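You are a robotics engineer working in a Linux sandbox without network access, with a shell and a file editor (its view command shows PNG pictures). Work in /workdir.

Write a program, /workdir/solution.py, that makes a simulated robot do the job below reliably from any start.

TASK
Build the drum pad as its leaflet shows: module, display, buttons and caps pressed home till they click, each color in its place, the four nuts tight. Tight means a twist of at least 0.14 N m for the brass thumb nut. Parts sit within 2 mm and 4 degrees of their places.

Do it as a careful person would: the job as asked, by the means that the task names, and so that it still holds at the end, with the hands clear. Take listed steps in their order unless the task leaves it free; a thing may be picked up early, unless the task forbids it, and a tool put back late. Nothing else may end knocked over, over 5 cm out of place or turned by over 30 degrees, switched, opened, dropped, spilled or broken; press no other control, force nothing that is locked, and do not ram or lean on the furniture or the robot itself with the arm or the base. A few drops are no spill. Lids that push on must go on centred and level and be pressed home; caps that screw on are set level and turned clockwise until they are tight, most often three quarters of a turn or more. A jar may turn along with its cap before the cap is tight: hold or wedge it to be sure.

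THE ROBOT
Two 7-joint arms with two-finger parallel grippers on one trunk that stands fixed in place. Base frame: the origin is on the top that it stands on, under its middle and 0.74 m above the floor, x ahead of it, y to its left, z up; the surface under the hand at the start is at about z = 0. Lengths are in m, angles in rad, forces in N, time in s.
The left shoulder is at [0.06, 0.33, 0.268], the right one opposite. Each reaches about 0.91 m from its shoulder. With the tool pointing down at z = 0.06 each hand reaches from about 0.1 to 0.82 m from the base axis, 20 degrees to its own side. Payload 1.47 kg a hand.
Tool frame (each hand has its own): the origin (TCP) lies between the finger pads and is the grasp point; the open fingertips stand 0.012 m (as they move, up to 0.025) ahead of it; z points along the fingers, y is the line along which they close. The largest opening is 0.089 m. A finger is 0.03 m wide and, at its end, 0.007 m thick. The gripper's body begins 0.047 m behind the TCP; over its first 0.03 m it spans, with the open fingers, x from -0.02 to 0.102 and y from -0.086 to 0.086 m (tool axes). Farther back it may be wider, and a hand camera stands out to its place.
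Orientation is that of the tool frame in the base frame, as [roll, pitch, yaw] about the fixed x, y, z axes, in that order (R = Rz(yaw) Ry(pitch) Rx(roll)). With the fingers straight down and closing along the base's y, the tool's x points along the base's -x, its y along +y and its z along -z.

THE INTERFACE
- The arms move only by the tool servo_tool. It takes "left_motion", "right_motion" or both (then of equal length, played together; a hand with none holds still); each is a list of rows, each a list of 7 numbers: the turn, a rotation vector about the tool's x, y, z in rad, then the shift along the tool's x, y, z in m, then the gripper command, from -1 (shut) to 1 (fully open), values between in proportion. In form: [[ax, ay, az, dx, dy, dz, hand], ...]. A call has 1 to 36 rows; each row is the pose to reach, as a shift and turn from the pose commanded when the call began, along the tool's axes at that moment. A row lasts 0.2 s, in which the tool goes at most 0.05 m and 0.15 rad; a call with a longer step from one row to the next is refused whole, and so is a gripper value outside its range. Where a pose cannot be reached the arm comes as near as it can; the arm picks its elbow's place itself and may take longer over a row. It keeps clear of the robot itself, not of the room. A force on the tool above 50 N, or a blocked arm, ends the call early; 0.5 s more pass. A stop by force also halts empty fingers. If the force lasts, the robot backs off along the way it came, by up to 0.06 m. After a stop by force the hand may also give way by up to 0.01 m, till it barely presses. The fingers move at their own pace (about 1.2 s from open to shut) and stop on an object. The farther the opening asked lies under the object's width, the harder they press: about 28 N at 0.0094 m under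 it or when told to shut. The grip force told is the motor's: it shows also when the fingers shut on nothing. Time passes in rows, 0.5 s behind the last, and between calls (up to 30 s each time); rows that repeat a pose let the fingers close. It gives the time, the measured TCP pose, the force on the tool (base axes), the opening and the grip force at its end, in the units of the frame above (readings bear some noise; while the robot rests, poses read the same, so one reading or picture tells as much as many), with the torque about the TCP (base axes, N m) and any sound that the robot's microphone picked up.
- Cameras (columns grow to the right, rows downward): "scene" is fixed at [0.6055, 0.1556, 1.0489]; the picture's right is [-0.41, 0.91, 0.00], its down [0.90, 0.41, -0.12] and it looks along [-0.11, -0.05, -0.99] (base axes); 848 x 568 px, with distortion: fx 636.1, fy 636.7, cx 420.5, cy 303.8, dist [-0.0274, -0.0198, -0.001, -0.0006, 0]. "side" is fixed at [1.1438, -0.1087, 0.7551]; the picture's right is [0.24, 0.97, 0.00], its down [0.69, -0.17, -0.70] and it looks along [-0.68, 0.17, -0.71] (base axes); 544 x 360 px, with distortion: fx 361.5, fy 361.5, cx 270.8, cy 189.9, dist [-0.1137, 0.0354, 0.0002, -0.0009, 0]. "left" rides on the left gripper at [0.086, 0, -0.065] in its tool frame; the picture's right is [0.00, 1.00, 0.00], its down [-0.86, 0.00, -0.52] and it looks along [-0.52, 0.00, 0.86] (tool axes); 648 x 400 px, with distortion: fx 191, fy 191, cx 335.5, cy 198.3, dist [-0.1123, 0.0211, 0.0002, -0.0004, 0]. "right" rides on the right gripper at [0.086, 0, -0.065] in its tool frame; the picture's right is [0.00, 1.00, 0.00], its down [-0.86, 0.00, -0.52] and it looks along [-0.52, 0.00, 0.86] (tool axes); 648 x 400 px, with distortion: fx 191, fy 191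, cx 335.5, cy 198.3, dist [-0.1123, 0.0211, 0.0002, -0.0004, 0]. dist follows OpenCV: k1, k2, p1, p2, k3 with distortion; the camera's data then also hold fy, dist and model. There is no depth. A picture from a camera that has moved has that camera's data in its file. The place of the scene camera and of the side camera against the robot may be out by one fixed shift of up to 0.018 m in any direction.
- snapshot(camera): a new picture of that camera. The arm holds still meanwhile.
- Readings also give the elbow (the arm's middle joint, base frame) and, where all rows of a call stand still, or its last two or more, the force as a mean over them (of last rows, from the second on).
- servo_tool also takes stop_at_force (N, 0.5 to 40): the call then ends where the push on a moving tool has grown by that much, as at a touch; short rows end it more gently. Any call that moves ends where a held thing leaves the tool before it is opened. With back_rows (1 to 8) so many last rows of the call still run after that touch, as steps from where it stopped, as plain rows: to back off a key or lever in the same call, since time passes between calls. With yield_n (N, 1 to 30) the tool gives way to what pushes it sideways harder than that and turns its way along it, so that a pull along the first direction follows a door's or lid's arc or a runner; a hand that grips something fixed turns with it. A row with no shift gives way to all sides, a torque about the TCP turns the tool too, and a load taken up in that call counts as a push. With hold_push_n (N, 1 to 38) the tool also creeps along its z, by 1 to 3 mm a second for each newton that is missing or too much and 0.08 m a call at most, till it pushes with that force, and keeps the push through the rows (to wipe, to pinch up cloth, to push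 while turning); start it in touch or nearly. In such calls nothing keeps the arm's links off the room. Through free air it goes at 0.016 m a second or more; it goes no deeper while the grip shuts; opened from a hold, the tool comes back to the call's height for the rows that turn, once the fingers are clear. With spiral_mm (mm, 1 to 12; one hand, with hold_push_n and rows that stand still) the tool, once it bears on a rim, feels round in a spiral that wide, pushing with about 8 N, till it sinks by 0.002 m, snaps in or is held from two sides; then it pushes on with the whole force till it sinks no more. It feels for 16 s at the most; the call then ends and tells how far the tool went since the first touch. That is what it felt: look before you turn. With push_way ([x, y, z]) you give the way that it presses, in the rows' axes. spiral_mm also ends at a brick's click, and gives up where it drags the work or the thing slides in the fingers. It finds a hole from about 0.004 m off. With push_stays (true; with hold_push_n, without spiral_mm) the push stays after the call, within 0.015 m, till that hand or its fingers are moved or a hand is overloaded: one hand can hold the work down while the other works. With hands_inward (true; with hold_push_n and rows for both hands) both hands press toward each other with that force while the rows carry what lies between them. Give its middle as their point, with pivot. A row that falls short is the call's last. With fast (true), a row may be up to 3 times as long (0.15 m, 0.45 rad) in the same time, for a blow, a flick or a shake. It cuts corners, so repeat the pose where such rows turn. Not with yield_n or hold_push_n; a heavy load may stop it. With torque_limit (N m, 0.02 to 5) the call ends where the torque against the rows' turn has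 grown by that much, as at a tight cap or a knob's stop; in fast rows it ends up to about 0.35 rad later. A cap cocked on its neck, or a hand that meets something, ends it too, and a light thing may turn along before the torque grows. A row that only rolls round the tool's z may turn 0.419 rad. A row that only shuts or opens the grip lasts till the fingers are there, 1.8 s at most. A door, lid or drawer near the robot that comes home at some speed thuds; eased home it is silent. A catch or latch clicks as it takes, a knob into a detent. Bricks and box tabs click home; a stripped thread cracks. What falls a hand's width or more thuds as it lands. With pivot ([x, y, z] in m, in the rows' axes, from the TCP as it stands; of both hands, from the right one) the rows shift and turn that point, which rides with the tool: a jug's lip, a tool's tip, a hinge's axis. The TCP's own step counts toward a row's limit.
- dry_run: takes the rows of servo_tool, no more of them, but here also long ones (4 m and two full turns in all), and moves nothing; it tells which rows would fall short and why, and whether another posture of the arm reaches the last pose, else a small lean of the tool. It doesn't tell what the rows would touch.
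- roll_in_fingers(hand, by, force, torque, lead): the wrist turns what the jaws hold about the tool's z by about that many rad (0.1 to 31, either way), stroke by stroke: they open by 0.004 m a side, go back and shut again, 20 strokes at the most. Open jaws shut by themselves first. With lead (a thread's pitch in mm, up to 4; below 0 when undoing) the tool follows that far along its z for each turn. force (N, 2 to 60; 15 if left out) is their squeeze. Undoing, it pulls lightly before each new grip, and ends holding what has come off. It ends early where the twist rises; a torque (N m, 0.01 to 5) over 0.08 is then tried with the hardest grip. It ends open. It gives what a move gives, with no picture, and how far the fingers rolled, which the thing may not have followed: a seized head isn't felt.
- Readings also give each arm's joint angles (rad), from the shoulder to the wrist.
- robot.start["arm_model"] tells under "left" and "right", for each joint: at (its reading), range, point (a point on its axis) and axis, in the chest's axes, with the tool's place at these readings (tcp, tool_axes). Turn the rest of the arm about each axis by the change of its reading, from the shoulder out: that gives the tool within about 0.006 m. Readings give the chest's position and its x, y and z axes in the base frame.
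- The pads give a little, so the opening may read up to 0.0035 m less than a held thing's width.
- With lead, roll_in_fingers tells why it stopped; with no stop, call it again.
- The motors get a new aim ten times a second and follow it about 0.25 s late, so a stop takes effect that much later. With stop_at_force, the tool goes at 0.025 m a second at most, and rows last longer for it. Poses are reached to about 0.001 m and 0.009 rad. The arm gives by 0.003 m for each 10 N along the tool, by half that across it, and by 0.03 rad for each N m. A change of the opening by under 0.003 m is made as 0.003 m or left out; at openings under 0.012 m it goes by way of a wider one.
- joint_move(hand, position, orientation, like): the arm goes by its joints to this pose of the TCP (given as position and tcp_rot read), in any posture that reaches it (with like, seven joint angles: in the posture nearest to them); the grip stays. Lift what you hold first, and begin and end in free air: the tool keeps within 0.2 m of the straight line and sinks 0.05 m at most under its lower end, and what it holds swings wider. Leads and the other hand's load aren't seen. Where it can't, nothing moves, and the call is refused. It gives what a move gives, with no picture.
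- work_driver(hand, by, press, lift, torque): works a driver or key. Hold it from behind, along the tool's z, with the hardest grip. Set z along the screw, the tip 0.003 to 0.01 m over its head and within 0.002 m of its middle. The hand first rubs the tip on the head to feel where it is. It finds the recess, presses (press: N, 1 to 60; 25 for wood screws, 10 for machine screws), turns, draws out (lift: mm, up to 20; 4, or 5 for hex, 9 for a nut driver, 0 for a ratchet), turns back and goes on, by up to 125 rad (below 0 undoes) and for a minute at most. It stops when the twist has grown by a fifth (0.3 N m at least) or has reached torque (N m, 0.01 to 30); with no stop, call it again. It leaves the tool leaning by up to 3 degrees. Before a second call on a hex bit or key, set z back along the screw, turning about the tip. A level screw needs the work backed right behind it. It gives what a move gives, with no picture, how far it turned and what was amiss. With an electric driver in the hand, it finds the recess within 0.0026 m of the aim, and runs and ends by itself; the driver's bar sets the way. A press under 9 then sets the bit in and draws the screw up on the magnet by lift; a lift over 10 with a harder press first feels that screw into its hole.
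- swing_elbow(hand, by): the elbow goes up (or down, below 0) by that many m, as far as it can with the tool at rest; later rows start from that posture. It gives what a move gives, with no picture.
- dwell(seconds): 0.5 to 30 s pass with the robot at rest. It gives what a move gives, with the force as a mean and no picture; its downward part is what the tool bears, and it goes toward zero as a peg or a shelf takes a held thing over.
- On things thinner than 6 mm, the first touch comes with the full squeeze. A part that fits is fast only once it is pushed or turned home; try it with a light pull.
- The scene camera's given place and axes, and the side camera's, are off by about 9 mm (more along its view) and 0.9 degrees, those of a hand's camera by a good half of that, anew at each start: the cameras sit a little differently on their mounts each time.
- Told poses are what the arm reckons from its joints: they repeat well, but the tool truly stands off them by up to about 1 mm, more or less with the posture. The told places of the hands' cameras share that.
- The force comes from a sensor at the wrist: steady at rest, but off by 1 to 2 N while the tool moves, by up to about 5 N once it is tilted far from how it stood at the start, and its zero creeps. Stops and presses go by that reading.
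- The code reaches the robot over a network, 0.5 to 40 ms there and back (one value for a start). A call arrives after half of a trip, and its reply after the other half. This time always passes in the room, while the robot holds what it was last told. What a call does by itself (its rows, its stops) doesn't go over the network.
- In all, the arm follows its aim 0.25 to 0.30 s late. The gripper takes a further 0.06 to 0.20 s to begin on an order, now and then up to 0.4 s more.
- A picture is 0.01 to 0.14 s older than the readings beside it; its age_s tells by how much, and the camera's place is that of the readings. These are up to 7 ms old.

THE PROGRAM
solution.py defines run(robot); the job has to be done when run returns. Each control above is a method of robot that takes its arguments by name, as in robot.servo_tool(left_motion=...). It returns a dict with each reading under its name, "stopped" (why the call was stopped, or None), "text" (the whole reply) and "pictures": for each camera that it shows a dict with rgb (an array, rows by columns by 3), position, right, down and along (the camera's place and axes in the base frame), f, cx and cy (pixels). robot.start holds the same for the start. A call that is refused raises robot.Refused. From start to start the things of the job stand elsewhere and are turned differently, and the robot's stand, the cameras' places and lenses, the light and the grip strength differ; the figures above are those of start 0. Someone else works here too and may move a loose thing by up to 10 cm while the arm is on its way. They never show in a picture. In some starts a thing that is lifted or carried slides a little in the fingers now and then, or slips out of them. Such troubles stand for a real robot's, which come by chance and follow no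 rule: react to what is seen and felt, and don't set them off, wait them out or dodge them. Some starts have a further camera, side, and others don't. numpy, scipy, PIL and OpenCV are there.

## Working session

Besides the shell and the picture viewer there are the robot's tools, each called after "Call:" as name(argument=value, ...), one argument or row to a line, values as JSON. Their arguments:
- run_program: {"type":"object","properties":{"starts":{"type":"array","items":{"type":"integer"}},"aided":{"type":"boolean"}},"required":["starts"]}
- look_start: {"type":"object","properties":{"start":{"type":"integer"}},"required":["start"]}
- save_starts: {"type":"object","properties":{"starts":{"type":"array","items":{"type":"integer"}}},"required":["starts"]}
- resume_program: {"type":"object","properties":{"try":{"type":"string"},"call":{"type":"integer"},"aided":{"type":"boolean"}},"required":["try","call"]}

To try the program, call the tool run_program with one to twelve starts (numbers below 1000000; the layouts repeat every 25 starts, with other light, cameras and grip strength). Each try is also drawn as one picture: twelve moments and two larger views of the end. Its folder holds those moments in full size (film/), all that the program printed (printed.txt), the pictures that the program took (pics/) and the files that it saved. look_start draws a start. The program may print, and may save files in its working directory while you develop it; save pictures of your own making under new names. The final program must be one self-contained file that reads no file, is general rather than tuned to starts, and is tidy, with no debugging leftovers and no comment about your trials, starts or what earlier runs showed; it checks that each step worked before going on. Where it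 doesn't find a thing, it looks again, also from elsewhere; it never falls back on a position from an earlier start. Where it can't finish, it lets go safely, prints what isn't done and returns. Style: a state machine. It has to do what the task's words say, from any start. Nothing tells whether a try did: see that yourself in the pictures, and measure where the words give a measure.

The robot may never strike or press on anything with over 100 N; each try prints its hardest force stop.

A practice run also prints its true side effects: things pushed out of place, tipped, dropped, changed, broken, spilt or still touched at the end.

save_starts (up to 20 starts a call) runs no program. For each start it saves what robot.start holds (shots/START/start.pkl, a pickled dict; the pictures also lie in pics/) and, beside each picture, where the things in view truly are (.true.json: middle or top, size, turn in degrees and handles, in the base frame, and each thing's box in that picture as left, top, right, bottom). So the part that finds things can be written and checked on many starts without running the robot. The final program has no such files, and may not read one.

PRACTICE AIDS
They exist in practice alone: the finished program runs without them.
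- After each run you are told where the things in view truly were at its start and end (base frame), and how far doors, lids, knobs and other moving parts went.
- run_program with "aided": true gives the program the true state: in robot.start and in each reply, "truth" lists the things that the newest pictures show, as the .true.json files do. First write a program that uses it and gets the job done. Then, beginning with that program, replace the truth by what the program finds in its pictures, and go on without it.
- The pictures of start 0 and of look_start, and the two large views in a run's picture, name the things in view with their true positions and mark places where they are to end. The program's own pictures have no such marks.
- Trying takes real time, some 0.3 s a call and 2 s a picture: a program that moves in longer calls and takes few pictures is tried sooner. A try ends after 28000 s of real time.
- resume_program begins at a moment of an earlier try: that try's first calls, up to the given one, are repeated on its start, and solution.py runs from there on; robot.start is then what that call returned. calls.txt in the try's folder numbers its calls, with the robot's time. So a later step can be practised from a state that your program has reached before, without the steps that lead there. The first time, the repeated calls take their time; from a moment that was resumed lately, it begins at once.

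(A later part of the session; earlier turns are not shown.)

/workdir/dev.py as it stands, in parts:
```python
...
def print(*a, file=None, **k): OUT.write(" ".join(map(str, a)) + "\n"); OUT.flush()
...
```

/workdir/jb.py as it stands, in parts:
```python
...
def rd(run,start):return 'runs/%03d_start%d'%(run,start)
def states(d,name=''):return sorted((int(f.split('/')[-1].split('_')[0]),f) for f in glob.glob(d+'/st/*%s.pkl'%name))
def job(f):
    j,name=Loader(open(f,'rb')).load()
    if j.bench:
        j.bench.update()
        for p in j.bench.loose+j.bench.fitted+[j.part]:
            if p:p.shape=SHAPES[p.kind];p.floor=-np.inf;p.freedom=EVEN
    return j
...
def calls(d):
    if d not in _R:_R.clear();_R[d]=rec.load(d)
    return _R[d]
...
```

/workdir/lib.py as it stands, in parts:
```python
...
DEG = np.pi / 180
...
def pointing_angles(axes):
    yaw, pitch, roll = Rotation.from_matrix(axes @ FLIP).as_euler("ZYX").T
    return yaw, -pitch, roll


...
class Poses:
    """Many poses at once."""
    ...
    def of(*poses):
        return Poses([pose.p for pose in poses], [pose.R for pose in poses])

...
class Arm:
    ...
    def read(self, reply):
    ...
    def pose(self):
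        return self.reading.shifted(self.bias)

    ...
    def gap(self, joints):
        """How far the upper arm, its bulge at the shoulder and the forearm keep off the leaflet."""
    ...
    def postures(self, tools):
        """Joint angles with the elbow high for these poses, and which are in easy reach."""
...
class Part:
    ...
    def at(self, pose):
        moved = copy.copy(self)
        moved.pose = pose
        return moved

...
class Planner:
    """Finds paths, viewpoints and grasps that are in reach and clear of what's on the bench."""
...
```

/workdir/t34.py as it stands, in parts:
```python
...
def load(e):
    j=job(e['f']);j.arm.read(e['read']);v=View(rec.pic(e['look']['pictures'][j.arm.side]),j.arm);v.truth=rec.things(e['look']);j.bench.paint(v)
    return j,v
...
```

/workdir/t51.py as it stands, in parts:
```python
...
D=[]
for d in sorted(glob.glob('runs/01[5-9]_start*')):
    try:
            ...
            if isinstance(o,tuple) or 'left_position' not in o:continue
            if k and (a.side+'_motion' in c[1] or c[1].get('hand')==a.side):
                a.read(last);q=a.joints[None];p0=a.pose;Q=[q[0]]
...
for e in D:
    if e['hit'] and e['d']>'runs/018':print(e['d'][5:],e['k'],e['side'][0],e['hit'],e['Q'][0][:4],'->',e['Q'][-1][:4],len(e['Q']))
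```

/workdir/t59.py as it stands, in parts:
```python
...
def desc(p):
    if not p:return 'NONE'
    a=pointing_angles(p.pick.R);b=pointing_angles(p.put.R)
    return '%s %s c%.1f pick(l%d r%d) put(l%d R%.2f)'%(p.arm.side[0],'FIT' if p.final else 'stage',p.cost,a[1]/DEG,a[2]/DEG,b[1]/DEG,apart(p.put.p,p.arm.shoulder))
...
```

Call:
run_program(
  starts=[70,71,72,73,74,77,80,81,84,92],
  aided=true,
)

```text
start 70: the program ran to its end; ended at 1271 s after 859 calls; force stops 0; side effects: none; picture: runs/021_start70/film.png
truly, at the start (base frame, m): encoder board middle [0.448, 0.325, 0.045], turned 90.0 degrees; face plate middle [0.465, -0.26, 0.025], turned 90.0 degrees; controller module middle [0.663, -0.113, 0.016], turned -180.0 degrees; round display middle [0.618, 0.159, 0.019], turned -7.0 degrees; brass thumb nut middle [0.595, -0.139, 0.016], turned -35.0 degrees; brass thumb nut middle [0.598, 0.005, 0.016], turned 71.0 degrees; brass thumb nut middle [0.526, -0.103, 0.016], turned 55.0 degrees; brass thumb nut middle [0.595, 0.101, 0.016], turned -58.0 degrees; arcade button middle [0.597, 0.306, 0.022], turned -159.0 degrees; arcade button middle [0.645, 0.355, 0.028], turned 90.0 degrees; arcade button middle [0.567, 0.375, 0.022], turned -120.0 degrees; arcade button middle [0.66, -0.002, 0.023], turned -95.0 degrees; arcade button middle [0.645, 0.415, 0.028], turned 90.0 degrees; arcade button middle [0.687, 0.278, 0.018], turned -2.0 degrees; arcade button middle [0.535, 0.198, 0.022], turned -123.0 degrees; arcade button middle [0.476, 0.203, 0.023], turned 26.0 degrees
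truly, at the end (base frame, m): encoder board middle [0.485, 0.042, 0.045], turned 90.0 degrees; face plate middle [0.485, 0.042, 0.051], turned 90.0 degrees; controller module middle [0.466, -0.012, 0.033], turned 90.0 degrees; round display middle [0.433, 0.042, 0.041], turned 89.0 degrees; brass thumb nut middle [0.558, 0.141, 0.059], turned -49.0 degrees; brass thumb nut middle [0.413, -0.058, 0.059], turned 0.0 degrees; brass thumb nut middle [0.557, -0.059, 0.059], turned 79.0 degrees; brass thumb nut middle [0.414, 0.142, 0.059], turned -37.0 degrees; arcade button middle [0.535, 0.065, 0.045], turned -131.0 degrees; arcade button middle [0.493, 0.018, 0.045], turned 59.0 degrees; arcade button middle [0.493, 0.066, 0.045], turned 16.0 degrees; arcade button middle [0.536, 0.113, 0.045], turned 69.0 degrees; arcade button middle [0.535, -0.031, 0.045], turned 45.0 degrees; arcade button middle [0.535, 0.017, 0.045], turned 56.0 degrees; arcade button middle [0.493, -0.03, 0.045], turned 15.0 degrees; arcade button middle [0.494, 0.114, 0.045], turned 70.0 degrees

start 71: the program ran to its end; ended at 1620 s after 1151 calls; force stops 0; side effects: none; picture: runs/021_start71/film.png
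truly, at the start (base frame, m): encoder board middle [0.398, 0.225, 0.045], turned 90.0 degrees; face plate middle [0.415, -0.36, 0.025], turned 90.0 degrees; controller module middle [0.606, -0.077, 0.016], turned -180.0 degrees; round display middle [0.548, -0.06, 0.019], turned -169.0 degrees; brass thumb nut middle [0.61, -0.335, 0.016], turned -40.0 degrees; brass thumb nut middle [0.618, -0.037, 0.016], turned -178.0 degrees; brass thumb nut middle [0.638, -0.001, 0.009], turned 82.0 degrees; brass thumb nut middle [0.594, -0.188, 0.016], turned 80.0 degrees; arcade button middle [0.517, 0.162, 0.022], turned 157.0 degrees; arcade button middle [0.615, 0.214, 0.022], turned -40.0 degrees; arcade button middle [0.528, 0.325, 0.023], turned 53.0 degrees; arcade button middle [0.47, 0.103, 0.023], turned 177.0 degrees; arcade button middle [0.595, 0.315, 0.028], turned 90.0 degrees; arcade button middle [0.55, 0.26, 0.023], turned -81.0 degrees; arcade button middle [0.525, 0.078, 0.023], turned -76.0 degrees; arcade button middle [0.607, 0.153, 0.023], turned -120.0 degrees
truly, at the end (base frame, m): encoder board middle [0.435, -0.061, 0.045], turned 88.0 degrees; face plate middle [0.436, -0.061, 0.051], turned 88.0 degrees; controller module middle [0.414, -0.114, 0.032], turned 87.0 degrees; round display middle [0.383, -0.059, 0.041], turned 87.0 degrees; brass thumb nut middle [0.366, 0.041, 0.06], turned 6.0 degrees; brass thumb nut middle [0.504, -0.163, 0.059], turned 133.0 degrees; brass thumb nut middle [0.36, -0.159, 0.059], turned -92.0 degrees; brass thumb nut middle [0.51, 0.037, 0.059], turned 72.0 degrees; arcade button middle [0.442, -0.133, 0.045], turned 58.0 degrees; arcade button middle [0.443, -0.086, 0.045], turned 80.0 degrees; arcade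 button middle [0.445, -0.038, 0.045], turned 34.0 degrees; arcade button middle [0.488, 0.009, 0.045], turned 46.0 degrees; arcade button middle [0.484, -0.135, 0.045], turned 44.0 degrees; arcade button middle [0.485, -0.087, 0.045], turned 153.0 degrees; arcade button middle [0.487, -0.039, 0.045], turned -175.0 degrees; arcade button middle [0.446, 0.01, 0.045], turned 47.0 degrees

start 72: the program ran to its end; ended at 1612 s after 1177 calls; force stops 0; side effects: none; picture: runs/021_start72/film.png
truly, at the start (base frame, m): encoder board middle [0.448, 0.175, 0.045], turned 90.0 degrees; face plate middle [0.465, -0.41, 0.025], turned 90.0 degrees; controller module middle [0.611, -0.273, 0.016], turned 103.0 degrees; round display middle [0.674, 0.013, 0.019], turned -153.0 degrees; brass thumb nut middle [0.646, -0.409, 0.016], turned 78.0 degrees; brass thumb nut middle [0.686, -0.233, 0.009], turned 99.0 degrees; brass thumb nut middle [0.525, -0.252, 0.016], turned -111.0 degrees; brass thumb nut middle [0.654, -0.301, 0.016], turned 72.0 degrees; arcade button middle [0.592, 0.069, 0.023], turned -179.0 degrees; arcade button middle [0.645, 0.205, 0.028], turned 90.0 degrees; arcade button middle [0.565, 0.268, 0.023], turned -78.0 degrees; arcade button middle [0.48, 0.041, 0.023], turned 64.0 degrees; arcade button middle [0.671, 0.247, 0.023], turned -91.0 degrees; arcade button middle [0.58, 0.205, 0.028], turned 90.0 degrees; arcade button middle [0.535, 0.032, 0.023], turned 72.0 degrees; arcade button middle [0.645, 0.145, 0.028], turned 90.0 degrees
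truly, at the end (base frame, m): encoder board middle [0.488, -0.112, 0.045], turned 89.0 degrees; face plate middle [0.489, -0.111, 0.051], turned 89.0 degrees; controller module middle [0.468, -0.165, 0.033], turned 89.0 degrees; round display middle [0.436, -0.111, 0.041], turned 90.0 degrees; brass thumb nut middle [0.419, -0.01, 0.059], turned 88.0 degrees; brass thumb nut middle [0.415, -0.21, 0.059], turned 133.0 degrees; brass thumb nut middle [0.563, -0.013, 0.059], turned -18.0 degrees; brass thumb nut middle [0.559, -0.213, 0.059], turned 54.0 degrees; arcade button middle [0.495, -0.183, 0.045], turned 27.0 degrees; arcade button middle [0.496, -0.135, 0.045], turned 44.0 degrees; arcade button middle [0.497, -0.087, 0.045], turned 15.0 degrees; arcade button middle [0.54, -0.04, 0.045], turned 60.0 degrees; arcade button middle [0.538, -0.136, 0.045], turned -157.0 degrees; arcade button middle [0.537, -0.184, 0.045], turned 58.0 degrees; arcade button middle [0.539, -0.088, 0.045], turned 28.0 degrees; arcade button middle [0.498, -0.039, 0.045], turned 59.0 degrees

start 73: the program ran to its end; ended at 1408 s after 931 calls; force stops 0; side effects: none; picture: runs/021_start73/film.png
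truly, at the start (base frame, m): encoder board middle [0.448, 0.175, 0.045], turned 90.0 degrees; face plate middle [0.465, -0.41, 0.025], turned 90.0 degrees; controller module middle [0.669, -0.273, 0.016], turned -75.0 degrees; round display middle [0.665, 0.032, 0.019], turned -111.0 degrees; brass thumb nut middle [0.562, -0.27, 0.016], turned -128.0 degrees; brass thumb nut middle [0.589, -0.401, 0.016], turned -17.0 degrees; brass thumb nut middle [0.541, 0.14, 0.016], turned 173.0 degrees; brass thumb nut middle [0.646, 0.158, 0.016], turned -3.0 degrees; arcade button middle [0.562, 0.204, 0.022], turned -166.0 degrees; arcade button middle [0.597, 0.008, 0.022], turned -128.0 degrees; arcade button middle [0.56, 0.258, 0.022], turned 66.0 degrees; arcade button middle [0.546, 0.033, 0.023], turned 162.0 degrees; arcade button middle [0.664, 0.273, 0.022], turned 3.0 degrees; arcade button middle [0.614, 0.102, 0.023], turned 168.0 degrees; arcade button middle [0.548, 0.095, 0.023], turned 129.0 degrees; arcade button middle [0.672, 0.091, 0.021], turned -70.0 degrees
truly, at the end (base frame, m): encoder board middle [0.486, -0.109, 0.045], turned 89.0 degrees; face plate middle [0.486, -0.109, 0.051], turned 90.0 degrees; controller module middle [0.466, -0.163, 0.032], turned 88.0 degrees; round display middle [0.434, -0.108, 0.041], turned 89.0 degrees; brass thumb nut middle [0.559, -0.01, 0.059], turned -64.0 degrees; brass thumb nut middle [0.415, -0.009, 0.06], turned 9.0 degrees; brass thumb nut middle [0.557, -0.21, 0.059], turned 58.0 degrees; brass thumb nut middle [0.413, -0.209, 0.059], turned -58.0 degrees; arcade button middle [0.493, -0.181, 0.045], turned 35.0 degrees; arcade button middle [0.494, -0.133, 0.045], turned -160.0 degrees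; arcade button middle [0.494, -0.085, 0.045], turned -101.0 degrees; arcade button middle [0.495, -0.037, 0.045], turned -108.0 degrees; arcade button middle [0.535, -0.182, 0.045], turned -115.0 degrees; arcade button middle [0.536, -0.134, 0.045], turned 89.0 degrees; arcade button middle [0.536, -0.086, 0.045], turned 16.0 degrees; arcade button middle [0.537, -0.038, 0.045], turned 67.0 degrees

start 74: the program ran to its end; ended at 1335 s after 950 calls; force stops 0; side effects: none; picture: runs/021_start74/film.png
truly, at the start (base frame, m): encoder board middle [0.448, 0.275, 0.045], turned 90.0 degrees; face plate middle [0.465, -0.31, 0.025], turned 90.0 degrees; controller module middle [0.603, -0.157, 0.016], turned 179.0 degrees; round display middle [0.671, 0.101, 0.019], turned -12.0 degrees; brass thumb nut middle [0.591, -0.217, 0.016], turned -97.0 degrees; brass thumb nut middle [0.641, -0.108, 0.016], turned 90.0 degrees; brass thumb nut middle [0.625, -0.071, 0.016], turned -106.0 degrees; brass thumb nut middle [0.69, -0.081, 0.009], turned 84.0 degrees; arcade button middle [0.605, 0.042, 0.022], turned -57.0 degrees; arcade button middle [0.652, 0.176, 0.022], turned -141.0 degrees; arcade button middle [0.58, 0.365, 0.028], turned 90.0 degrees; arcade button middle [0.572, 0.239, 0.023], turned -19.0 degrees; arcade button middle [0.645, 0.365, 0.028], turned 90.0 degrees; arcade button middle [0.693, 0.314, 0.016], turned -37.0 degrees; arcade button middle [0.507, 0.132, 0.023], turned -83.0 degrees; arcade button middle [0.63, 0.29, 0.023], turned -143.0 degrees
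truly, at the end (base frame, m): encoder board middle [0.484, -0.01, 0.045], turned 90.0 degrees; face plate middle [0.484, -0.01, 0.051], turned 91.0 degrees; controller module middle [0.465, -0.064, 0.032], turned 90.0 degrees; round display middle [0.432, -0.011, 0.041], turned 91.0 degrees; brass thumb nut middle [0.412, 0.089, 0.059], turned -88.0 degrees; brass thumb nut middle [0.557, -0.11, 0.059], turned -17.0 degrees; brass thumb nut middle [0.556, 0.09, 0.059], turned -131.0 degrees; brass thumb nut middle [0.413, -0.111, 0.059], turned -139.0 degrees; arcade button middle [0.493, -0.082, 0.045], turned -93.0 degrees; arcade button middle [0.492, -0.034, 0.045], turned 94.0 degrees; arcade button middle [0.492, 0.014, 0.045], turned 46.0 degrees; arcade button middle [0.491, 0.062, 0.045], turned -151.0 degrees; arcade button middle [0.535, -0.082, 0.045], turned 45.0 degrees; arcade button middle [0.534, -0.034, 0.045], turned 70.0 degrees; arcade button middle [0.534, 0.014, 0.045], turned -100.0 degrees; arcade button middle [0.533, 0.062, 0.045], turned -147.0 degrees

start 77: the program ran to its end; ended at 1667 s after 1145 calls; force stops 0; side effects: none; picture: runs/021_start77/film.png
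truly, at the start (base frame, m): encoder board middle [0.193, 0.087, 0.045], turned 135.0 degrees; face plate middle [0.619, -0.315, 0.025], turned 135.0 degrees; controller module middle [0.528, -0.209, 0.016], turned -133.0 degrees; round display middle [0.663, -0.045, 0.015], turned 73.0 degrees; brass thumb nut middle [0.65, -0.144, 0.016], turned 130.0 degrees; brass thumb nut middle [0.612, -0.103, 0.016], turned -19.0 degrees; brass thumb nut middle [0.454, 0.065, 0.016], turned -151.0 degrees; brass thumb nut middle [0.484, 0.167, 0.007], turned -117.0 degrees; arcade button middle [0.315, 0.107, 0.022], turned 84.0 degrees; arcade button middle [0.311, 0.247, 0.028], turned 135.0 degrees; arcade button middle [0.223, 0.244, 0.028], turned 135.0 degrees; arcade button middle [0.603, -0.013, 0.022], turned 70.0 degrees; arcade button middle [0.269, 0.29, 0.028], turned 135.0 degrees; arcade button middle [0.286, 0.201, 0.023], turned 24.0 degrees; arcade button middle [0.34, 0.046, 0.022], turned -78.0 degrees; arcade button middle [0.372, 0.183, 0.023], turned 179.0 degrees
truly, at the end (base frame, m): encoder board middle [0.423, -0.087, 0.045], turned 135.0 degrees; face plate middle [0.423, -0.087, 0.051], turned 135.0 degrees; controller module middle [0.447, -0.139, 0.032], turned 135.0 degrees; round display middle [0.386, -0.123, 0.041], turned 135.0 degrees; brass thumb nut middle [0.301, -0.067, 0.059], turned 137.0 degrees; brass thumb nut middle [0.544, -0.108, 0.059], turned -52.0 degrees; brass thumb nut middle [0.403, 0.035, 0.059], turned -164.0 degrees; brass thumb nut middle [0.441, -0.209, 0.059], turned 85.0 degrees; arcade button middle [0.442, -0.035, 0.045], turned -64.0 degrees; arcade button middle [0.445, -0.099, 0.045], turned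 104.0 degrees; arcade button middle [0.412, -0.064, 0.045], turned 75.0 degrees; arcade button middle [0.378, -0.03, 0.045], turned 29.0 degrees; arcade button middle [0.509, -0.103, 0.045], turned 81.0 degrees; arcade button middle [0.475, -0.069, 0.045], turned -90.0 degrees; arcade button middle [0.479, -0.133, 0.045], turned 2.0 degrees; arcade button middle [0.408, -0.001, 0.045], turned -7.0 degrees

start 80: the program ran to its end; ended at 1444 s after 1070 calls; force stops 0; side effects: none; picture: runs/021_start80/film.png
truly, at the start (base frame, m): encoder board middle [0.448, 0.175, 0.045], turned 90.0 degrees; face plate middle [0.465, -0.41, 0.025], turned 90.0 degrees; controller module middle [0.615, -0.26, 0.016], turned -70.0 degrees; round display middle [0.623, 0.136, 0.019], turned -66.0 degrees; brass thumb nut middle [0.667, -0.22, 0.016], turned 114.0 degrees; brass thumb nut middle [0.594, -0.154, 0.016], turned -66.0 degrees; brass thumb nut middle [0.549, 0.027, 0.016], turned 137.0 degrees; brass thumb nut middle [0.619, -0.077, 0.016], turned 37.0 degrees; arcade button middle [0.636, 0.072, 0.022], turned -34.0 degrees; arcade button middle [0.617, -0.035, 0.022], turned -51.0 degrees; arcade button middle [0.58, 0.265, 0.028], turned 90.0 degrees; arcade button middle [0.477, 0.049, 0.023], turned 16.0 degrees; arcade button middle [0.658, 0.267, 0.023], turned 160.0 degrees; arcade button middle [0.614, 0.195, 0.023], turned -40.0 degrees; arcade button middle [0.556, 0.076, 0.023], turned -166.0 degrees; arcade button middle [0.686, -0.018, 0.017], turned 28.0 degrees
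truly, at the end (base frame, m): encoder board middle [0.488, -0.113, 0.045], turned 89.0 degrees; face plate middle [0.488, -0.113, 0.051], turned 90.0 degrees; controller module middle [0.469, -0.167, 0.033], turned 89.0 degrees; round display middle [0.436, -0.113, 0.041], turned 89.0 degrees; brass thumb nut middle [0.561, -0.014, 0.059], turned 116.0 degrees; brass thumb nut middle [0.417, -0.013, 0.059], turned -59.0 degrees; brass thumb nut middle [0.559, -0.214, 0.059], turned 40.0 degrees; brass thumb nut middle [0.415, -0.213, 0.059], turned -49.0 degrees; arcade button middle [0.538, -0.089, 0.045], turned -122.0 degrees; arcade button middle [0.496, -0.137, 0.045], turned 101.0 degrees; arcade button middle [0.496, -0.089, 0.045], turned 45.0 degrees; arcade button middle [0.497, -0.041, 0.045], turned -92.0 degrees; arcade button middle [0.538, -0.185, 0.045], turned -3.0 degrees; arcade button middle [0.538, -0.137, 0.045], turned -76.0 degrees; arcade button middle [0.496, -0.185, 0.045], turned -120.0 degrees; arcade button middle [0.539, -0.041, 0.045], turned 33.0 degrees

start 81: the program ran to its end; ended at 1642 s after 1305 calls; force stops 0; side effects: none; picture: runs/021_start81/film.png
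truly, at the start (base frame, m): encoder board middle [0.448, 0.175, 0.045], turned 90.0 degrees; face plate middle [0.465, -0.41, 0.025], turned 90.0 degrees; controller module middle [0.633, 0.036, 0.016], turned -33.0 degrees; round display middle [0.548, -0.264, 0.019], turned -26.0 degrees; brass thumb nut middle [0.618, -0.25, 0.016], turned -4.0 degrees; brass thumb nut middle [0.626, -0.091, 0.016], turned -23.0 degrees; brass thumb nut middle [0.491, 0.035, 0.016], turned -94.0 degrees; brass thumb nut middle [0.591, -0.174, 0.016], turned 10.0 degrees; arcade button middle [0.542, 0.038, 0.023], turned -84.0 degrees; arcade button middle [0.63, 0.202, 0.023], turned -77.0 degrees; arcade button middle [0.58, 0.265, 0.028], turned 90.0 degrees; arcade button middle [0.652, 0.098, 0.023], turned -7.0 degrees; arcade button middle [0.645, 0.265, 0.028], turned 90.0 degrees; arcade button middle [0.606, -0.023, 0.023], turned 111.0 degrees; arcade button middle [0.567, 0.164, 0.023], turned 82.0 degrees; arcade button middle [0.645, 0.145, 0.028], turned 90.0 degrees
truly, at the end (base frame, m): encoder board middle [0.486, -0.106, 0.045], turned 90.0 degrees; face plate middle [0.487, -0.106, 0.051], turned 90.0 degrees; controller module middle [0.467, -0.16, 0.033], turned 89.0 degrees; round display middle [0.434, -0.106, 0.041], turned 91.0 degrees; brass thumb nut middle [0.559, -0.206, 0.059], turned -8.0 degrees; brass thumb nut middle [0.415, -0.207, 0.059], turned -79.0 degrees; brass thumb nut middle [0.557, -0.006, 0.059], turned -75.0 degrees; brass thumb nut middle [0.413, -0.007, 0.059], turned 20.0 degrees; arcade button middle [0.537, -0.082, 0.045], turned -126.0 degrees; arcade button middle [0.495, -0.13, 0.045], turned -154.0 degrees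; arcade button middle [0.495, -0.082, 0.045], turned 45.0 degrees; arcade button middle [0.536, -0.034, 0.045], turned -128.0 degrees; arcade button middle [0.537, -0.178, 0.045], turned 45.0 degrees; arcade button middle [0.537, -0.13, 0.045], turned 51.0 degrees; arcade button middle [0.495, -0.178, 0.045], turned 49.0 degrees; arcade button middle [0.494, -0.034, 0.045], turned 61.0 degrees

start 84: the program ran to its end; ended at 1563 s after 1021 calls; force stops 0; side effects: none; picture: runs/021_start84/film.png
truly, at the start (base frame, m): encoder board middle [0.193, 0.158, 0.045], turned 135.0 degrees; face plate middle [0.619, -0.244, 0.025], turned 135.0 degrees; controller module middle [0.664, -0.019, 0.016], turned -138.0 degrees; round display middle [0.435, 0.196, 0.019], turned -59.0 degrees; brass thumb nut middle [0.657, -0.107, 0.016], turned 8.0 degrees; brass thumb nut middle [0.721, -0.073, 0.016], turned 46.0 degrees; brass thumb nut middle [0.517, 0.113, 0.016], turned 135.0 degrees; brass thumb nut middle [0.322, 0.089, 0.016], turned -149.0 degrees; arcade button middle [0.307, 0.23, 0.028], turned 135.0 degrees; arcade button middle [0.337, 0.371, 0.013], turned 60.0 degrees; arcade button middle [0.223, 0.315, 0.028], turned 135.0 degrees; arcade button middle [0.346, 0.12, 0.023], turned -76.0 degrees; arcade button middle [0.288, 0.366, 0.022], turned -23.0 degrees; arcade button middle [0.378, 0.253, 0.023], turned -18.0 degrees; arcade button middle [0.339, 0.183, 0.023], turned -41.0 degrees; arcade button middle [0.387, 0.157, 0.023], turned -10.0 degrees
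truly, at the end (base frame, m): encoder board middle [0.42, -0.019, 0.045], turned 134.0 degrees; face plate middle [0.421, -0.019, 0.051], turned 134.0 degrees; controller module middle [0.444, -0.071, 0.033], turned 134.0 degrees; round display middle [0.383, -0.055, 0.041], turned 135.0 degrees; brass thumb nut middle [0.542, -0.04, 0.059], turned -3.0 degrees; brass thumb nut middle [0.299, 0.002, 0.059], turned -41.0 degrees; brass thumb nut middle [0.402, 0.103, 0.059], turned 125.0 degrees; brass thumb nut middle [0.44, -0.141, 0.059], turned 159.0 degrees; arcade button middle [0.477, -0.065, 0.045], turned 121.0 degrees; arcade button middle [0.443, -0.031, 0.045], turned -8.0 degrees; arcade button middle [0.41, 0.004, 0.045], turned 95.0 degrees; arcade button middle [0.376, 0.038, 0.045], turned -7.0 degrees; arcade button middle [0.507, -0.036, 0.045], turned 23.0 degrees; arcade button middle [0.473, -0.001, 0.045], turned 0.0 degrees; arcade button middle [0.44, 0.033, 0.045], turned 43.0 degrees; arcade button middle [0.406, 0.067, 0.045], turned -93.0 degrees

start 92: the program ran to its end; ended at 1597 s after 1120 calls; force stops 0; side effects: none; picture: runs/021_start92/film.png
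truly, at the start (base frame, m): encoder board middle [0.448, 0.175, 0.045], turned 90.0 degrees; face plate middle [0.465, -0.41, 0.025], turned 90.0 degrees; controller module middle [0.658, -0.211, 0.016], turned 175.0 degrees; round display middle [0.584, 0.037, 0.019], turned -145.0 degrees; brass thumb nut middle [0.537, 0.038, 0.016], turned -26.0 degrees; brass thumb nut middle [0.705, -0.383, 0.007], turned 20.0 degrees; brass thumb nut middle [0.631, -0.301, 0.016], turned -39.0 degrees; brass thumb nut middle [0.567, 0.084, 0.016], turned 155.0 degrees; arcade button middle [0.557, 0.148, 0.023], turned -17.0 degrees; arcade button middle [0.643, 0.015, 0.022], turned 59.0 degrees; arcade button middle [0.565, 0.264, 0.023], turned -34.0 degrees; arcade button middle [0.698, -0.157, 0.013], turned -29.0 degrees; arcade button middle [0.651, 0.221, 0.023], turned -97.0 degrees; arcade button middle [0.626, -0.042, 0.023], turned 43.0 degrees; arcade button middle [0.469, 0.048, 0.023], turned -85.0 degrees; arcade button middle [0.669, 0.08, 0.021], turned -96.0 degrees
truly, at the end (base frame, m): encoder board middle [0.485, -0.109, 0.045], turned 90.0 degrees; face plate middle [0.485, -0.11, 0.051], turned 91.0 degrees; controller module middle [0.466, -0.163, 0.033], turned 90.0 degrees; round display middle [0.433, -0.11, 0.041], turned 90.0 degrees; brass thumb nut middle [0.557, -0.209, 0.059], turned -121.0 degrees; brass thumb nut middle [0.413, -0.21, 0.059], turned -123.0 degrees; brass thumb nut middle [0.556, -0.009, 0.059], turned -35.0 degrees; brass thumb nut middle [0.412, -0.01, 0.059], turned 104.0 degrees; arcade button middle [0.534, -0.085, 0.045], turned -105.0 degrees; arcade button middle [0.493, -0.134, 0.045], turned -112.0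 degrees; arcade button middle [0.492, -0.086, 0.045], turned 36.0 degrees; arcade button middle [0.492, -0.038, 0.045], turned -108.0 degrees; arcade button middle [0.535, -0.133, 0.045], turned 55.0 degrees; arcade button middle [0.535, -0.181, 0.045], turned 39.0 degrees; arcade button middle [0.493, -0.182, 0.045], turned -124.0 degrees; arcade button middle [0.534, -0.037, 0.045], turned 84.0 degrees
```

```bash
cd /workdir && ./sm 21 | cut -c1-200
```

```text
== runs/021_start70 All done. | END 1271.2 real 3108 rss 378 0 0
#619 hops 4 white button(-72,-50)
== runs/021_start71 All done. | END 1619.8 real 3677 rss 366 0 0
  #143 {'stopped': 'stopped in row 15: the held thing left the tool; the commanded pose is now the measured'}
#143 fit_panel plate: it left the fingers
#146 search plate
#180 hops 2 plate
#231 hops 3 brass nut(-100,-72)
#398 hops 4 brass nut(100,-72)
#785 hops 3 white button(-72,-50)
  #822 {'stopped': 'stopped in row 8: the held thing left the tool; the commanded pose is now the measured o'}
#822 fit_part white button(-24,-50): it left the fingers
#825 search white button(-24,-50)
#959 hops 3 red button(24,-50)
#1030 hops 4 blue button(72,-50)
== runs/021_start72 All done. | END 1612.2 real 3890 rss 375 0 0
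#165 hops 6 slate display(0,52)
  #292 {'stopped': 'stopped in row 4: the held thing left the tool; the commanded pose is now the measured '}
#292 fit_part brass nut(100,72): it left the fingers
#295 search brass nut(100,72)
#355 hops 2 brass nut(100,72)
#449 hops 4 brass nut(100,-72)
  #530 {'stopped': 'stopped in row 11: the held thing left the tool; the commanded pose is now the measured '}
#530 fit_part brass nut(-100,72): it left the fingers
#533 search brass nut(-100,72)
#846 hops 3 white button(-72,-50)
#972 hops 4 red button(24,-50)
#1040 hops 4 blue button(72,-50)
== runs/021_start73 All done. | END 1408.1 real 3235 rss 375 0 0
#824 fit_part yellow cap(-38,52): it doesn't sit in the fingers as it should
== runs/021_start74 All done. | END 1334.8 real 3136 rss 374 0 0
#148 hops 5 slate display(0,52)
#678 hops 4 white button(-72,-50)
== runs/021_start77 All done. | END 1666.7 real 3603 rss 377 0 0
#160 hops 3 slate display(0,52)
  #183 {'stopped': 'stopped in row 3: the held thing left the tool; the commanded pose is now the measured '}
#183 fit_panel plate: it left the fingers
#186 search plate
  #199 {'stopped': 'stopped in row 3: the held thing left the tool; the commanded pose is now the measured '}
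#199 fit_panel plate: it left the fingers
#202 search plate
#617 hops 2 red button(-72,-8)
#957 hops 2 blue button(72,-50)
#1139 hops 2 blue cap(72,52)
== runs/021_start80 All done. | END 1444.5 real 3555 rss 368 0 0
#147 hops 4 slate display(0,52)
#352 hops 3 brass nut(100,-72)
#601 hops 2 green button(24,-8)
#673 hops 3 blue button(72,-8)
#753 hops 4 white button(-72,-50)
#846 hops 4 white button(-24,-50)
#915 hops 3 red button(24,-50)
== runs/021_start81 All done. | END 1641.5 real 4026 rss 375 0 0
#139 hops 7 board
#201 hops 5 board
#300 hops 6 blue module(-54,19)
#310 search slate display(0,52)
#383 hops 3 slate display(0,52)
#802 hops 3 yellow button(-24,-8)
#920 hops 3 white button(-72,-50)
#991 hops 4 white button(-24,-50)
  #1169 {'the right upper arm leup to 5 N': ''}
#1247 search blue cap(72,52)
== runs/021_start84 All done. | END 1562.9 real 3472 rss 376 0 0
#144 hops 4 slate display(0,52)
#807 hops 3 red button(24,-50)
== runs/021_start92 All done. | END 1596.9 real 3473 rss 364 0 0
#135 hops 3 slate display(0,52)
#614 hops 4 yellow button(-24,-8)
#861 hops 4 red button(24,-50)
#863 search blue button(72,-50)
#1060 take_part green cap(38,52): the fingers met something on their way down
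```

```bash
cd /workdir && ./lg 21 81 1163 1172 | cut -c1-130; echo; ./lg 21 81 | sed -n 1,32p | cut -c1-120; echo; ./lg 21 77 176 200 | cut -c1-130
```

```text
 #1163 1462.1 r n1 [ 718.8 -467.8 106.6] w18.9 F [-0.8, -0.1, -0.1] Tz 0.03 q3 -0.276 
 #1164 1463.0 r n1 [ 739.8 -491.2 107.7] w18.9 F [-0.5, 0.0, -0.3] Tz 0.01 q3 -0.19 
 #1165 1463.9 r joint n0 [ 739.9 -491.2 108.1] w18.9 F [-0.5, -0.2, 0.2] Tz 0.03 q3 -0.281 
 #1166 1465.4 r n1 [ 756.3 -510.1 108.9] w18.9 F [-0.4, -0.1, -0.5] Tz 0.02 q3 -0.094 
 #1167 1467.1 r joint n0 [ 755.9 -511.6 109.3] w18.9 F [-0.3, 0.0, -0.2] Tz 0.01 q3 -0.01 
 #1168 1468.6 r n1 [ 758.2 -518.8 109.5] w18.9 F [-0.4, 0.1, 0.1] Tz 0.0 q3 0.241 
 #1169 1470.3 r joint n0 [ 757.3 -521. 109.3] w18.9 F [-0.1, 0.1, -0.3] Tz 0.01 q3 0.356 {the right upper arm leup to 5 N: }
 #1170 1471.0 r n1 [ 744.3 -518.8 110.2] w18.9 F [0.1, 1.2, -0.3] Tz -0.04 q3 0.618 
 #1171 1471.8 r n1 [ 713.8 -517.7 108.4] w18.9 F [-0.3, 0.6, 0.1] Tz -0.03 q3 0.801 
 #1172 1472.9 r joint n0 [ 713.4 -519.6 107.4] w18.9 F [-0.1, 0.3, -0.3] Tz 0.0 q3 0.679 

#0 0.0 survey the board
 parts 18 bias [array([0. , 0. , 0.3]), array([0.7, 0.2, 1.2])]
#38 44.8 take_panel the board
#46 84.1 fit_panel the board
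 held [ 0.71 -19.59 31.11] [-0.48 -3.73 0.14] ERR [ 3.59 1.2 -16.5 ] tilt 4.8/1 yaw -0.23
 pressed calls 9 over floor 10.1 False
 pressed calls 7 over floor 11.2 False
 pressed calls 6 over floor 10.2 False
 pressed calls 6 over floor 10.0 False
 pressed calls 6 over floor 9.4 False
 pressed calls 12 over floor 6.4 False
 pressed calls 9 over floor 13.4 False
 height 16.4 clicked False xy [ 2.81 -3.42]
#139 163.0 fit_panel the board
 held [ 0.29 -15.86 33.62] [-1.61 -0.05 0.11] ERR [ 1.29 1.05 -19.68] tilt 3.1/3 yaw 0.09
 pressed calls 7 over floor 8.8 False
 pressed calls 7 over floor 8.8 False
 pressed calls 5 over floor 8.3 False
 pressed calls 7 over floor 6.7 False
 pressed calls 10 over floor 2.1 False
 height 0.1 clicked False xy [-2.11 2.32]
#203 214.8 inspect the blue module at (-54, 19)
 part sc 0.81 lead 0.26 tilt 0 l FIT c1.1 pick(l0 r0) put(l0 R0.64) ERR [ 0.44 -0.23 0.01] tilt 0.0/0 yaw -0.29
#207 219.5 take_part the blue module at (-54, 19)
#211 228.1 fit_part the blue module at (-54, 19)
 in_fingers [ 0.3 -1.5]
 held [-0.1 0.01 22.37] [ 0. -0. -0.96] ERR [ 0.03 1.49 -0.19] tilt 0.1/0 yaw 1.23
 board ERR [ 0.38 0.45 -20. ] tilt 0.0/0 yaw 0.44
 pressed calls 10 over floor 9.9 False
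 pressed calls 11 over floor 9.9 False
 pressed calls 11 over floor 9.8 False
 pressed calls 12 over floor 9.8 False

 #176 250.9 r n1 [ 624.1 -309. 101.8] w31.9 F [-0.4, 0.0, 0.5] Tz 0.0 q3 -0.246 
 #177 251.7 r joint n0 [ 623.9 -309.6 101.7] w31.9 F [-0.1, 0.4, 0.0] Tz 0.01 q3 -0.288 
 #178 252.9 r n3 [ 623.9 -309.3 99.6] w31.9 F [-0.2, 0.2, 0.4] Tz 0.01 q3 -0.288 
 #179 look right
 fit_edges n212 share 0.84 [ 0.1 -0.04 0.42 0. 0. -0.09]
 #180 253.9 r n2 [ 623.9 -309.3 99.7] w31.9 F [-0.3, 0.2, 0.4] Tz 0.01 q3 -0.288 
 #181 256.5 r n10 [ 624.2 -310.1 49.6] w31.9 F [0.0, 0.1, 0.3] Tz 0.01 q3 -0.271 {saf: 6} 
 #182 257.6 r n1 [ 624.3 -310. 49.9] w23.5 F [0.3, 0.5, 1.0] Tz 0.0 q3 -0.271 
STATE #182 257.6 fit_panel the plate wall 601
 #183 258.8 r n3 [ 624.8 -309.8 102.9] w0.0 F [-0.2, 0.4, 0.3] Tz 0.02 q3 -0.276 {row 3: the held thing left the tool; the command
SETBACK the plate it left the fingers
Setback with the plate: it left the fingers.
STATE #183 258.8 recover the plate wall 604
 #184 259.7 r n2 [ 624.8 -309.8 102.6] w0.0 F [-0.1, 0.3, 0.1] Tz 0.01 q3 -0.276 
 #185 260.5 r n1 [ 624.3 -309.9 118.3] w0.0 F [0.0, 0.3, 0.1] Tz 0.0 q3 -0.278 
 #186 262.5 r n7 [ 304.1 -444.5 358.1] w88.7 F [0.3, 0.4, 0.1] Tz -0.01 q3 -0.295 
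STATE #186 262.5 search the plate wall 608
 #187 look scene
 fit_edges n212 share 0.99 [-0.04 -0.7 -1.89 0.06 0.13 -1.23]
STATE #187 262.5 take_panel the plate wall 612
 #188 266.7 r n9 [426.3 -84.3 100.9] w31.9 F [-0.3, 0.3, 0.2] Tz 0.01 q3 0.035 
 #189 look right
 fit_edges n290 share 0.80 [ 0.36 0.31 -0.01 0.37 -0.17 0.06]
 #190 269.2 r n5 [ 586.4 -240.9 101.5] w31.9 F [0.0, 0.1, 0.3] Tz 0.0 q3 -0.145 
 #191 270.9 r joint n0 [ 587.5 -243.3 102.6] w31.9 F [-0.1, 0.6, 0.4] Tz 0.01 q3 -0.227 
 #192 271.6 r n1 [ 623.9 -309. 101.4] w31.9 F [0.6, 0.1, 1.0] Tz -0.01 q3 -0.248 
 #193 272.5 r joint n0 [ 625.1 -309.6 101.9] w31.9 F [-0.1, 0.4, 0.3] Tz 0.01 q3 -0.291 
 #194 273.7 r n3 [ 624.8 -309.4 100.6] w31.9 F [-0.1, 0.6, 0.3] Tz 0.01 q3 -0.29 
 #195 look right
 fit_edges n212 share 0.82 [-0.46 -0.68 -0.7 0.14 -0.15 -0.08]
 #196 274.7 r n2 [ 623.7 -310.7 100.5] w31.9 F [-0.1, 0.4, 0.1] Tz 0.01 q3 -0.29 
 #197 277.5 r n11 [ 623.7 -310.6 49.6] w31.9 F [-0.2, 0.4, 0.4] Tz 0.02 q3 -0.274 {saf: 6} 
 #198 278.6 r n1 [ 623.8 -310.3 49.9] w23.5 F [0.0, 0.5, 0.6] Tz 0.01 q3 -0.274 
STATE #198 278.6 fit_panel the plate wall 633
 #199 279.7 r n3 [ 623.7 -310. 103.1] w0.0 F [-0.1, 0.4, 0.3] Tz 0.0 q3 -0.279 {row 3: the held thing left the tool; the commanded
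SETBACK the plate it left the fingers
Setback with the plate: it left the fingers.
STATE #199 279.7 recover the plate wall 635
 #200 280.7 r n2 [ 623.8 -309.9 103.1] w0.0 F [-0.1, 0.5, 0.1] Tz 0.01 q3 -0.278 
```

```bash
cd /workdir && ./lg 21 77 206 222 | cut -c1-110 | grep -v "fit_edges\|look"; cat > t62.py <<'E'
from t59 import *
d=rd(21,81);r=calls(d);S=[s for s in states(d) if s[0]<1160][-1];print(S);j=job(S[1]);Planner(j.bench,j.arms);a=j.arms[0];print(desc(j.plan))
for k in range(1156,1182):
    if 'left_position' in r[k][2]:
        a.read(r[k][2]);c=a.postures(Poses.of(a.pose));print(k,r[k][0][:5],(np.array(pointing_angles(a.pose.R))/DEG).round(),a.joints,'gap %.0f'%(a.gap(a.joints[None])[0]*1000),'canon',c[0][0][[0,4,5]],c[1][0],'%.0f'%(a.gap(c[0])[0]*1000))
E
python3 t62.py
```

```text
 #206 291.0 r n5 [ 587.5 -241.8 101.8] w31.6 F [0.0, 0.3, 0.2] Tz 0.0 q3 -0.136 
 #207 292.7 r joint n0 [ 588.5 -243.1 101.7] w31.6 F [0.0, 0.3, 0.1] Tz 0.0 q3 -0.213 
 #208 294.3 r n1 [ 626.1 -309. 101.8] w31.6 F [-0.1, 0.3, 0.2] Tz 0.0 q3 -0.234 
 #209 295.1 r joint n0 [ 626.2 -309.3 101.9] w31.6 F [0.0, 0.1, 0.4] Tz -0.01 q3 -0.302 
 #210 296.7 r n1 [ 626. -309.6 101.8] w31.6 F [0.0, 0.4, 0.3] Tz 0.0 q3 -0.302 
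 #211 297.7 r n2 [ 626. -310.2 100.6] w31.6 F [-0.1, 0.4, 0.4] Tz 0.01 q3 -0.3 
 #213 298.8 r n2 [ 624.9 -310.9 100.8] w31.6 F [0.0, 0.2, 0.2] Tz 0.0 q3 -0.302 
 #214 301.5 r n11 [ 625. -310.8 49.6] w31.6 F [-0.2, 0.7, 0.4] Tz 0.02 q3 -0.283 {saf: 6} 
 #215 302.9 r n1 [ 625.5 -310.5 49.6] w23.5 F [-0.2, 1.1, 1.0] Tz -0.02 q3 -0.283 
STATE #215 302.9 fit_panel the plate wall 668
 #216 304.1 r n3 [ 625. -311. 102.6] w23.5 F [-0.2, 0.1, -1.1] Tz 0.0 q3 -0.29 
 #217 307.5 r n14 [426.9 -83.2 101.9] w23.5 F [0.1, 0.1, -1.0] Tz 0.0 q3 -0.105 
 held [-0.73 0.22 26.54] [-2.06 2.15 0.14] ERR [-0.59 -0.86 2.71] tilt 3.6/4 yaw -0.22
 board ERR [ -0.96 -0.15 -20. ] tilt 0.0/0 yaw 0.08
 #219 308.3 r n1 [427.2 -82.4 101.9] w23.5 F [-0.1, 0.3, -1.0] Tz 0.01 q3 -0.157 
 #220 309.0 r n1 [427. -82.3 100.4] w23.5 F [0.0, 0.4, -0.8] Tz 0.01 q3 -0.157 
 #221 309.8 r n1 [428.1 -82.2 99.4] w23.5 F [-0.1, 0.4, -0.9] Tz 0.01 q3 -0.157 
 #222 310.6 r n1 [428. -82.4 97.8] w23.5 F [-0.2, 0.4, -1.0] Tz 0.01 q3 -0.155 
(1158, 'runs/021_start81/st/1158_take_part.pkl')
r stage c26.7 pick(l0 r-14) put(l70 R0.53)
1156 joint [  1.  -0. -15.] [ 0.14  0.74 -0.33  1.41 -0.05  0.99 -0.09] gap 21 canon [-0.1  -0.31  1.02] True 15
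1157 servo [  1.  -0. -15.] [ 0.14  0.77 -0.32  1.43 -0.04  0.94 -0.09] gap 18 canon [-0.1  -0.32  0.97] True 13
1159 servo [  3.  -0. -15.] [ 0.14  0.76 -0.32  1.44 -0.05  0.93 -0.11] gap 19 canon [-0.1  -0.32  0.96] True 13
1160 servo [  3.  -0. -15.] [ 0.12  0.85 -0.3   1.45 -0.04  0.84 -0.1 ] gap 10 canon [-0.1  -0.34  0.87] True 7
1161 servo [  3.  -0. -15.] [ 0.13  0.85 -0.3   1.45 -0.04  0.84 -0.1 ] gap 11 canon [-0.1  -0.34  0.87] True 7
1162 servo [  3.  -0. -15.] [ 0.13  0.73 -0.32  1.42 -0.06  0.98 -0.12] gap 22 canon [-0.1  -0.31  1.01] True 16
1163 servo [  8.   5. -14.] [ 0.05  0.72 -0.28  1.45 -0.03  0.84 -0.25] gap 19 canon [-0.15 -0.27  0.86] True 15
1164 servo [ 15.  12. -12.] [-0.07  0.72 -0.19  1.47  0.04  0.68 -0.45] gap 15 canon [-0.21 -0.16  0.68] True 14
1165 joint [ 15.  12. -12.] [ 0.    0.73 -0.28  1.47  0.13  0.68 -0.5 ] gap 17 canon [-0.21 -0.16  0.69] True 14
1166 servo [ 23.  21. -11.] [-0.19  0.73 -0.09  1.49  0.26  0.54 -0.82] gap 13 canon [-0.27  0.15  0.53] True 13
1167 joint [ 23.  21. -11.] [-0.26  0.73 -0.01  1.49  0.16  0.53 -0.77] gap 13 canon [-0.27  0.15  0.53] True 13
1168 servo [32. 30. -9.] [-0.5   0.74  0.24  1.52  0.32  0.46 -1.13] gap 15 canon [-0.31  0.59  0.52] True 13
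1169 joint [32. 30. -9.] [-0.59  0.76  0.36  1.53  0.17  0.45 -1.04] gap 17 canon [-0.31  0.59  0.52] True 13
1170 servo [41. 39. -7.] [-0.84  0.82  0.62  1.58  0.29  0.47 -1.39] gap 26 canon [-0.37  0.94  0.66] True 13
1171 servo [49. 47. -5.] [-1.06  0.89  0.8   1.62  0.35  0.58 -1.65] gap 34 canon [-0.46  1.09  0.87] True 15
1172 joint [49. 47. -5.] [-0.97  0.83  0.68  1.61  0.52  0.62 -1.75] gap 30 canon [-0.47  1.09  0.87] True 15
1173 servo [55. 53. -3.] [-1.1   0.87  0.76  1.64  0.55  0.76 -1.9 ] gap 35 canon [-0.54  1.13  1.06] True 17
1174 joint [54. 53. -3.] [-0.96  0.79  0.56  1.62  0.74  0.83 -2.  ] gap 30 canon [-0.54  1.13  1.06] True 17
1175 servo [60. 58. -3.] [-1.06  0.81  0.6   1.65  0.74  0.96 -2.12] gap 33 canon [-0.61  1.13  1.21] True 18
1176 joint [60. 58. -3.] [-0.98  0.78  0.49  1.63  0.83  1.01 -2.16] gap 31 canon [-0.61  1.13  1.21] True 18
1177 servo [71. 70.  1.] [-1.14  0.88  0.49  1.63  0.72  1.38 -2.35] gap 36 canon [-0.77  1.01  1.58] True 23
1178 servo [71. 70.  0.] [-1.12  0.98  0.47  1.59  0.7   1.34 -2.4 ] gap 36 canon [-0.77  1.02  1.55] True 22
1179 servo [71. 70.  1.] [-1.12  1.    0.46  1.58  0.7   1.33 -2.4 ] gap 36 canon [-0.77  1.02  1.54] True 22
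1180 servo [71. 70.  1.] [-1.12  1.    0.46  1.58  0.7   1.33 -2.4 ] gap 36 canon [-0.77  1.02  1.54] True 22
1181 servo [70. 70.  1.] [-1.15  0.89  0.49  1.63  0.72  1.37 -2.35] gap 36 canon [-0.77  1.01  1.58] True 23
```

```bash
cd /workdir && export OMP_NUM_THREADS=1 && sed -i "s/runs\/01\[5-9\]_start\*'/runs\/0[12][0-9]_start*'/; s/^    try:$/    if d<'runs\/016':continue\n    try:/; s/if e\['hit'\] and e\['d'\]>'runs\/018'/if e['hit'] and e['d']>'runs\/021'/" t51.py && sed -i "s/if k and (a.side+'_motion' in c\[1\] or c\[1\].get('hand')==a.side):/if k and (a.side+'_motion' in c[1] or c[1].get('hand')==a.side):/" t51.py && python3 t51.py | tail -2 && sed -i '/matplotlib/d' t52.py && python3 t52.py && cat > t53.py <<'E'
import pickle,numpy as np
np.set_printoptions(suppress=True,linewidth=200,precision=3)
from scipy.optimize import minimize
E,own,hit,info=pickle.load(open('lean2.pkl','rb'))
def segseg(P0,P1,A,B,ra,rb):
    u=np.linspace(0,1,9)[:,None,None];C=A+(B-A)*u;d=P1-P0
    t=np.clip(((C-P0)*d).sum(-1)/(d*d).sum(-1),0,1)
    return (np.linalg.norm(P0+t[...,None]*d-C,axis=-1)-(ra+(rb-ra)*u[...,0])).min(0)
def gap(x,E):
    d=E[:,3:6]-E[:,:3];d/=np.linalg.norm(d,axis=1,keepdims=True)
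    return segseg(E[:,:3]-d*x[6],E[:,3:6]+d*x[6],np.array([x[0],x[1],x[7]]),np.array([x[2],x[3],0]),x[4],x[5])
x0=np.array([-.025,.055,.14,.085,.037,.074,0,0]);keep=gap(x0,E)<0.04;E=E[keep];own=own[keep]
def m(x):
    o=np.full(len(hit),.05);np.minimum.at(o,own,gap(x,E));return o
def loss(x):
    g=m(x);return (np.logaddexp(0,np.where(hit>0,1,-1)*g/0.003)*np.where(hit>0,10,1)).sum()
def rep(x):
    g=m(x);h=np.sort(g[hit>0])*1000;print(x,'%.0f'%loss(x),'top hits',h[-8:].round(),'nonhits below worst / 3rd worst',(g[hit==0]*1000<h[-1]).sum(),(g[hit==0]*1000<h[-3]).sum())
rep(x0)
for e in (.01,.02):x=x0.copy();x[6]=e;rep(x)
o=minimize(loss,x0,method='Nelder-Mead',options=dict(maxfev=900,initial_simplex=x0+np.r_[np.zeros((1,8)),np.eye(8)*0.015]));rep(o.x)
g=m(o.x);print([(info[i],round(g[i]*1000)) for i in np.argsort(-g*(hit>0))[:4]])
E
python3 t53.py
```

```text
runs/020_start67 skip IndexError('list index out of range')
021_start81 1169 r ('upper arm', 5) [-0.5   0.74  0.24  1.52] -> [-0.59  0.76  0.36  1.53] 2
(125670, 9) 15994 65
[-0.025  0.055  0.14   0.085  0.037  0.074  0.     0.   ] 592 top hits [ 2.  3.  3.  4.  8. 11. 11. 17.] nonhits below worst / 3rd worst 1314 630
[-0.025  0.055  0.14   0.085  0.037  0.074  0.01   0.   ] 593 top hits [ 2.  3.  3.  3.  4. 11. 11. 17.] nonhits below worst / 3rd worst 1400 700
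[-0.025  0.055  0.14   0.085  0.037  0.074  0.02   0.   ] 648 top hits [ 1.  2.  3.  3.  4. 11. 11. 17.] nonhits below worst / 3rd worst 1465 790
[-0.019  0.053  0.146  0.089  0.049  0.075  0.001 -0.01 ] 563 top hits [-0.  1.  1.  3.  5.  8. 10. 10.] nonhits below worst / 3rd worst 660 467
[(('runs/016_start27', 14), 10), (('runs/019_start63', 185), 10), (('runs/019_start62', 6), 8), (('runs/021_start81', 1169), 5)]
```

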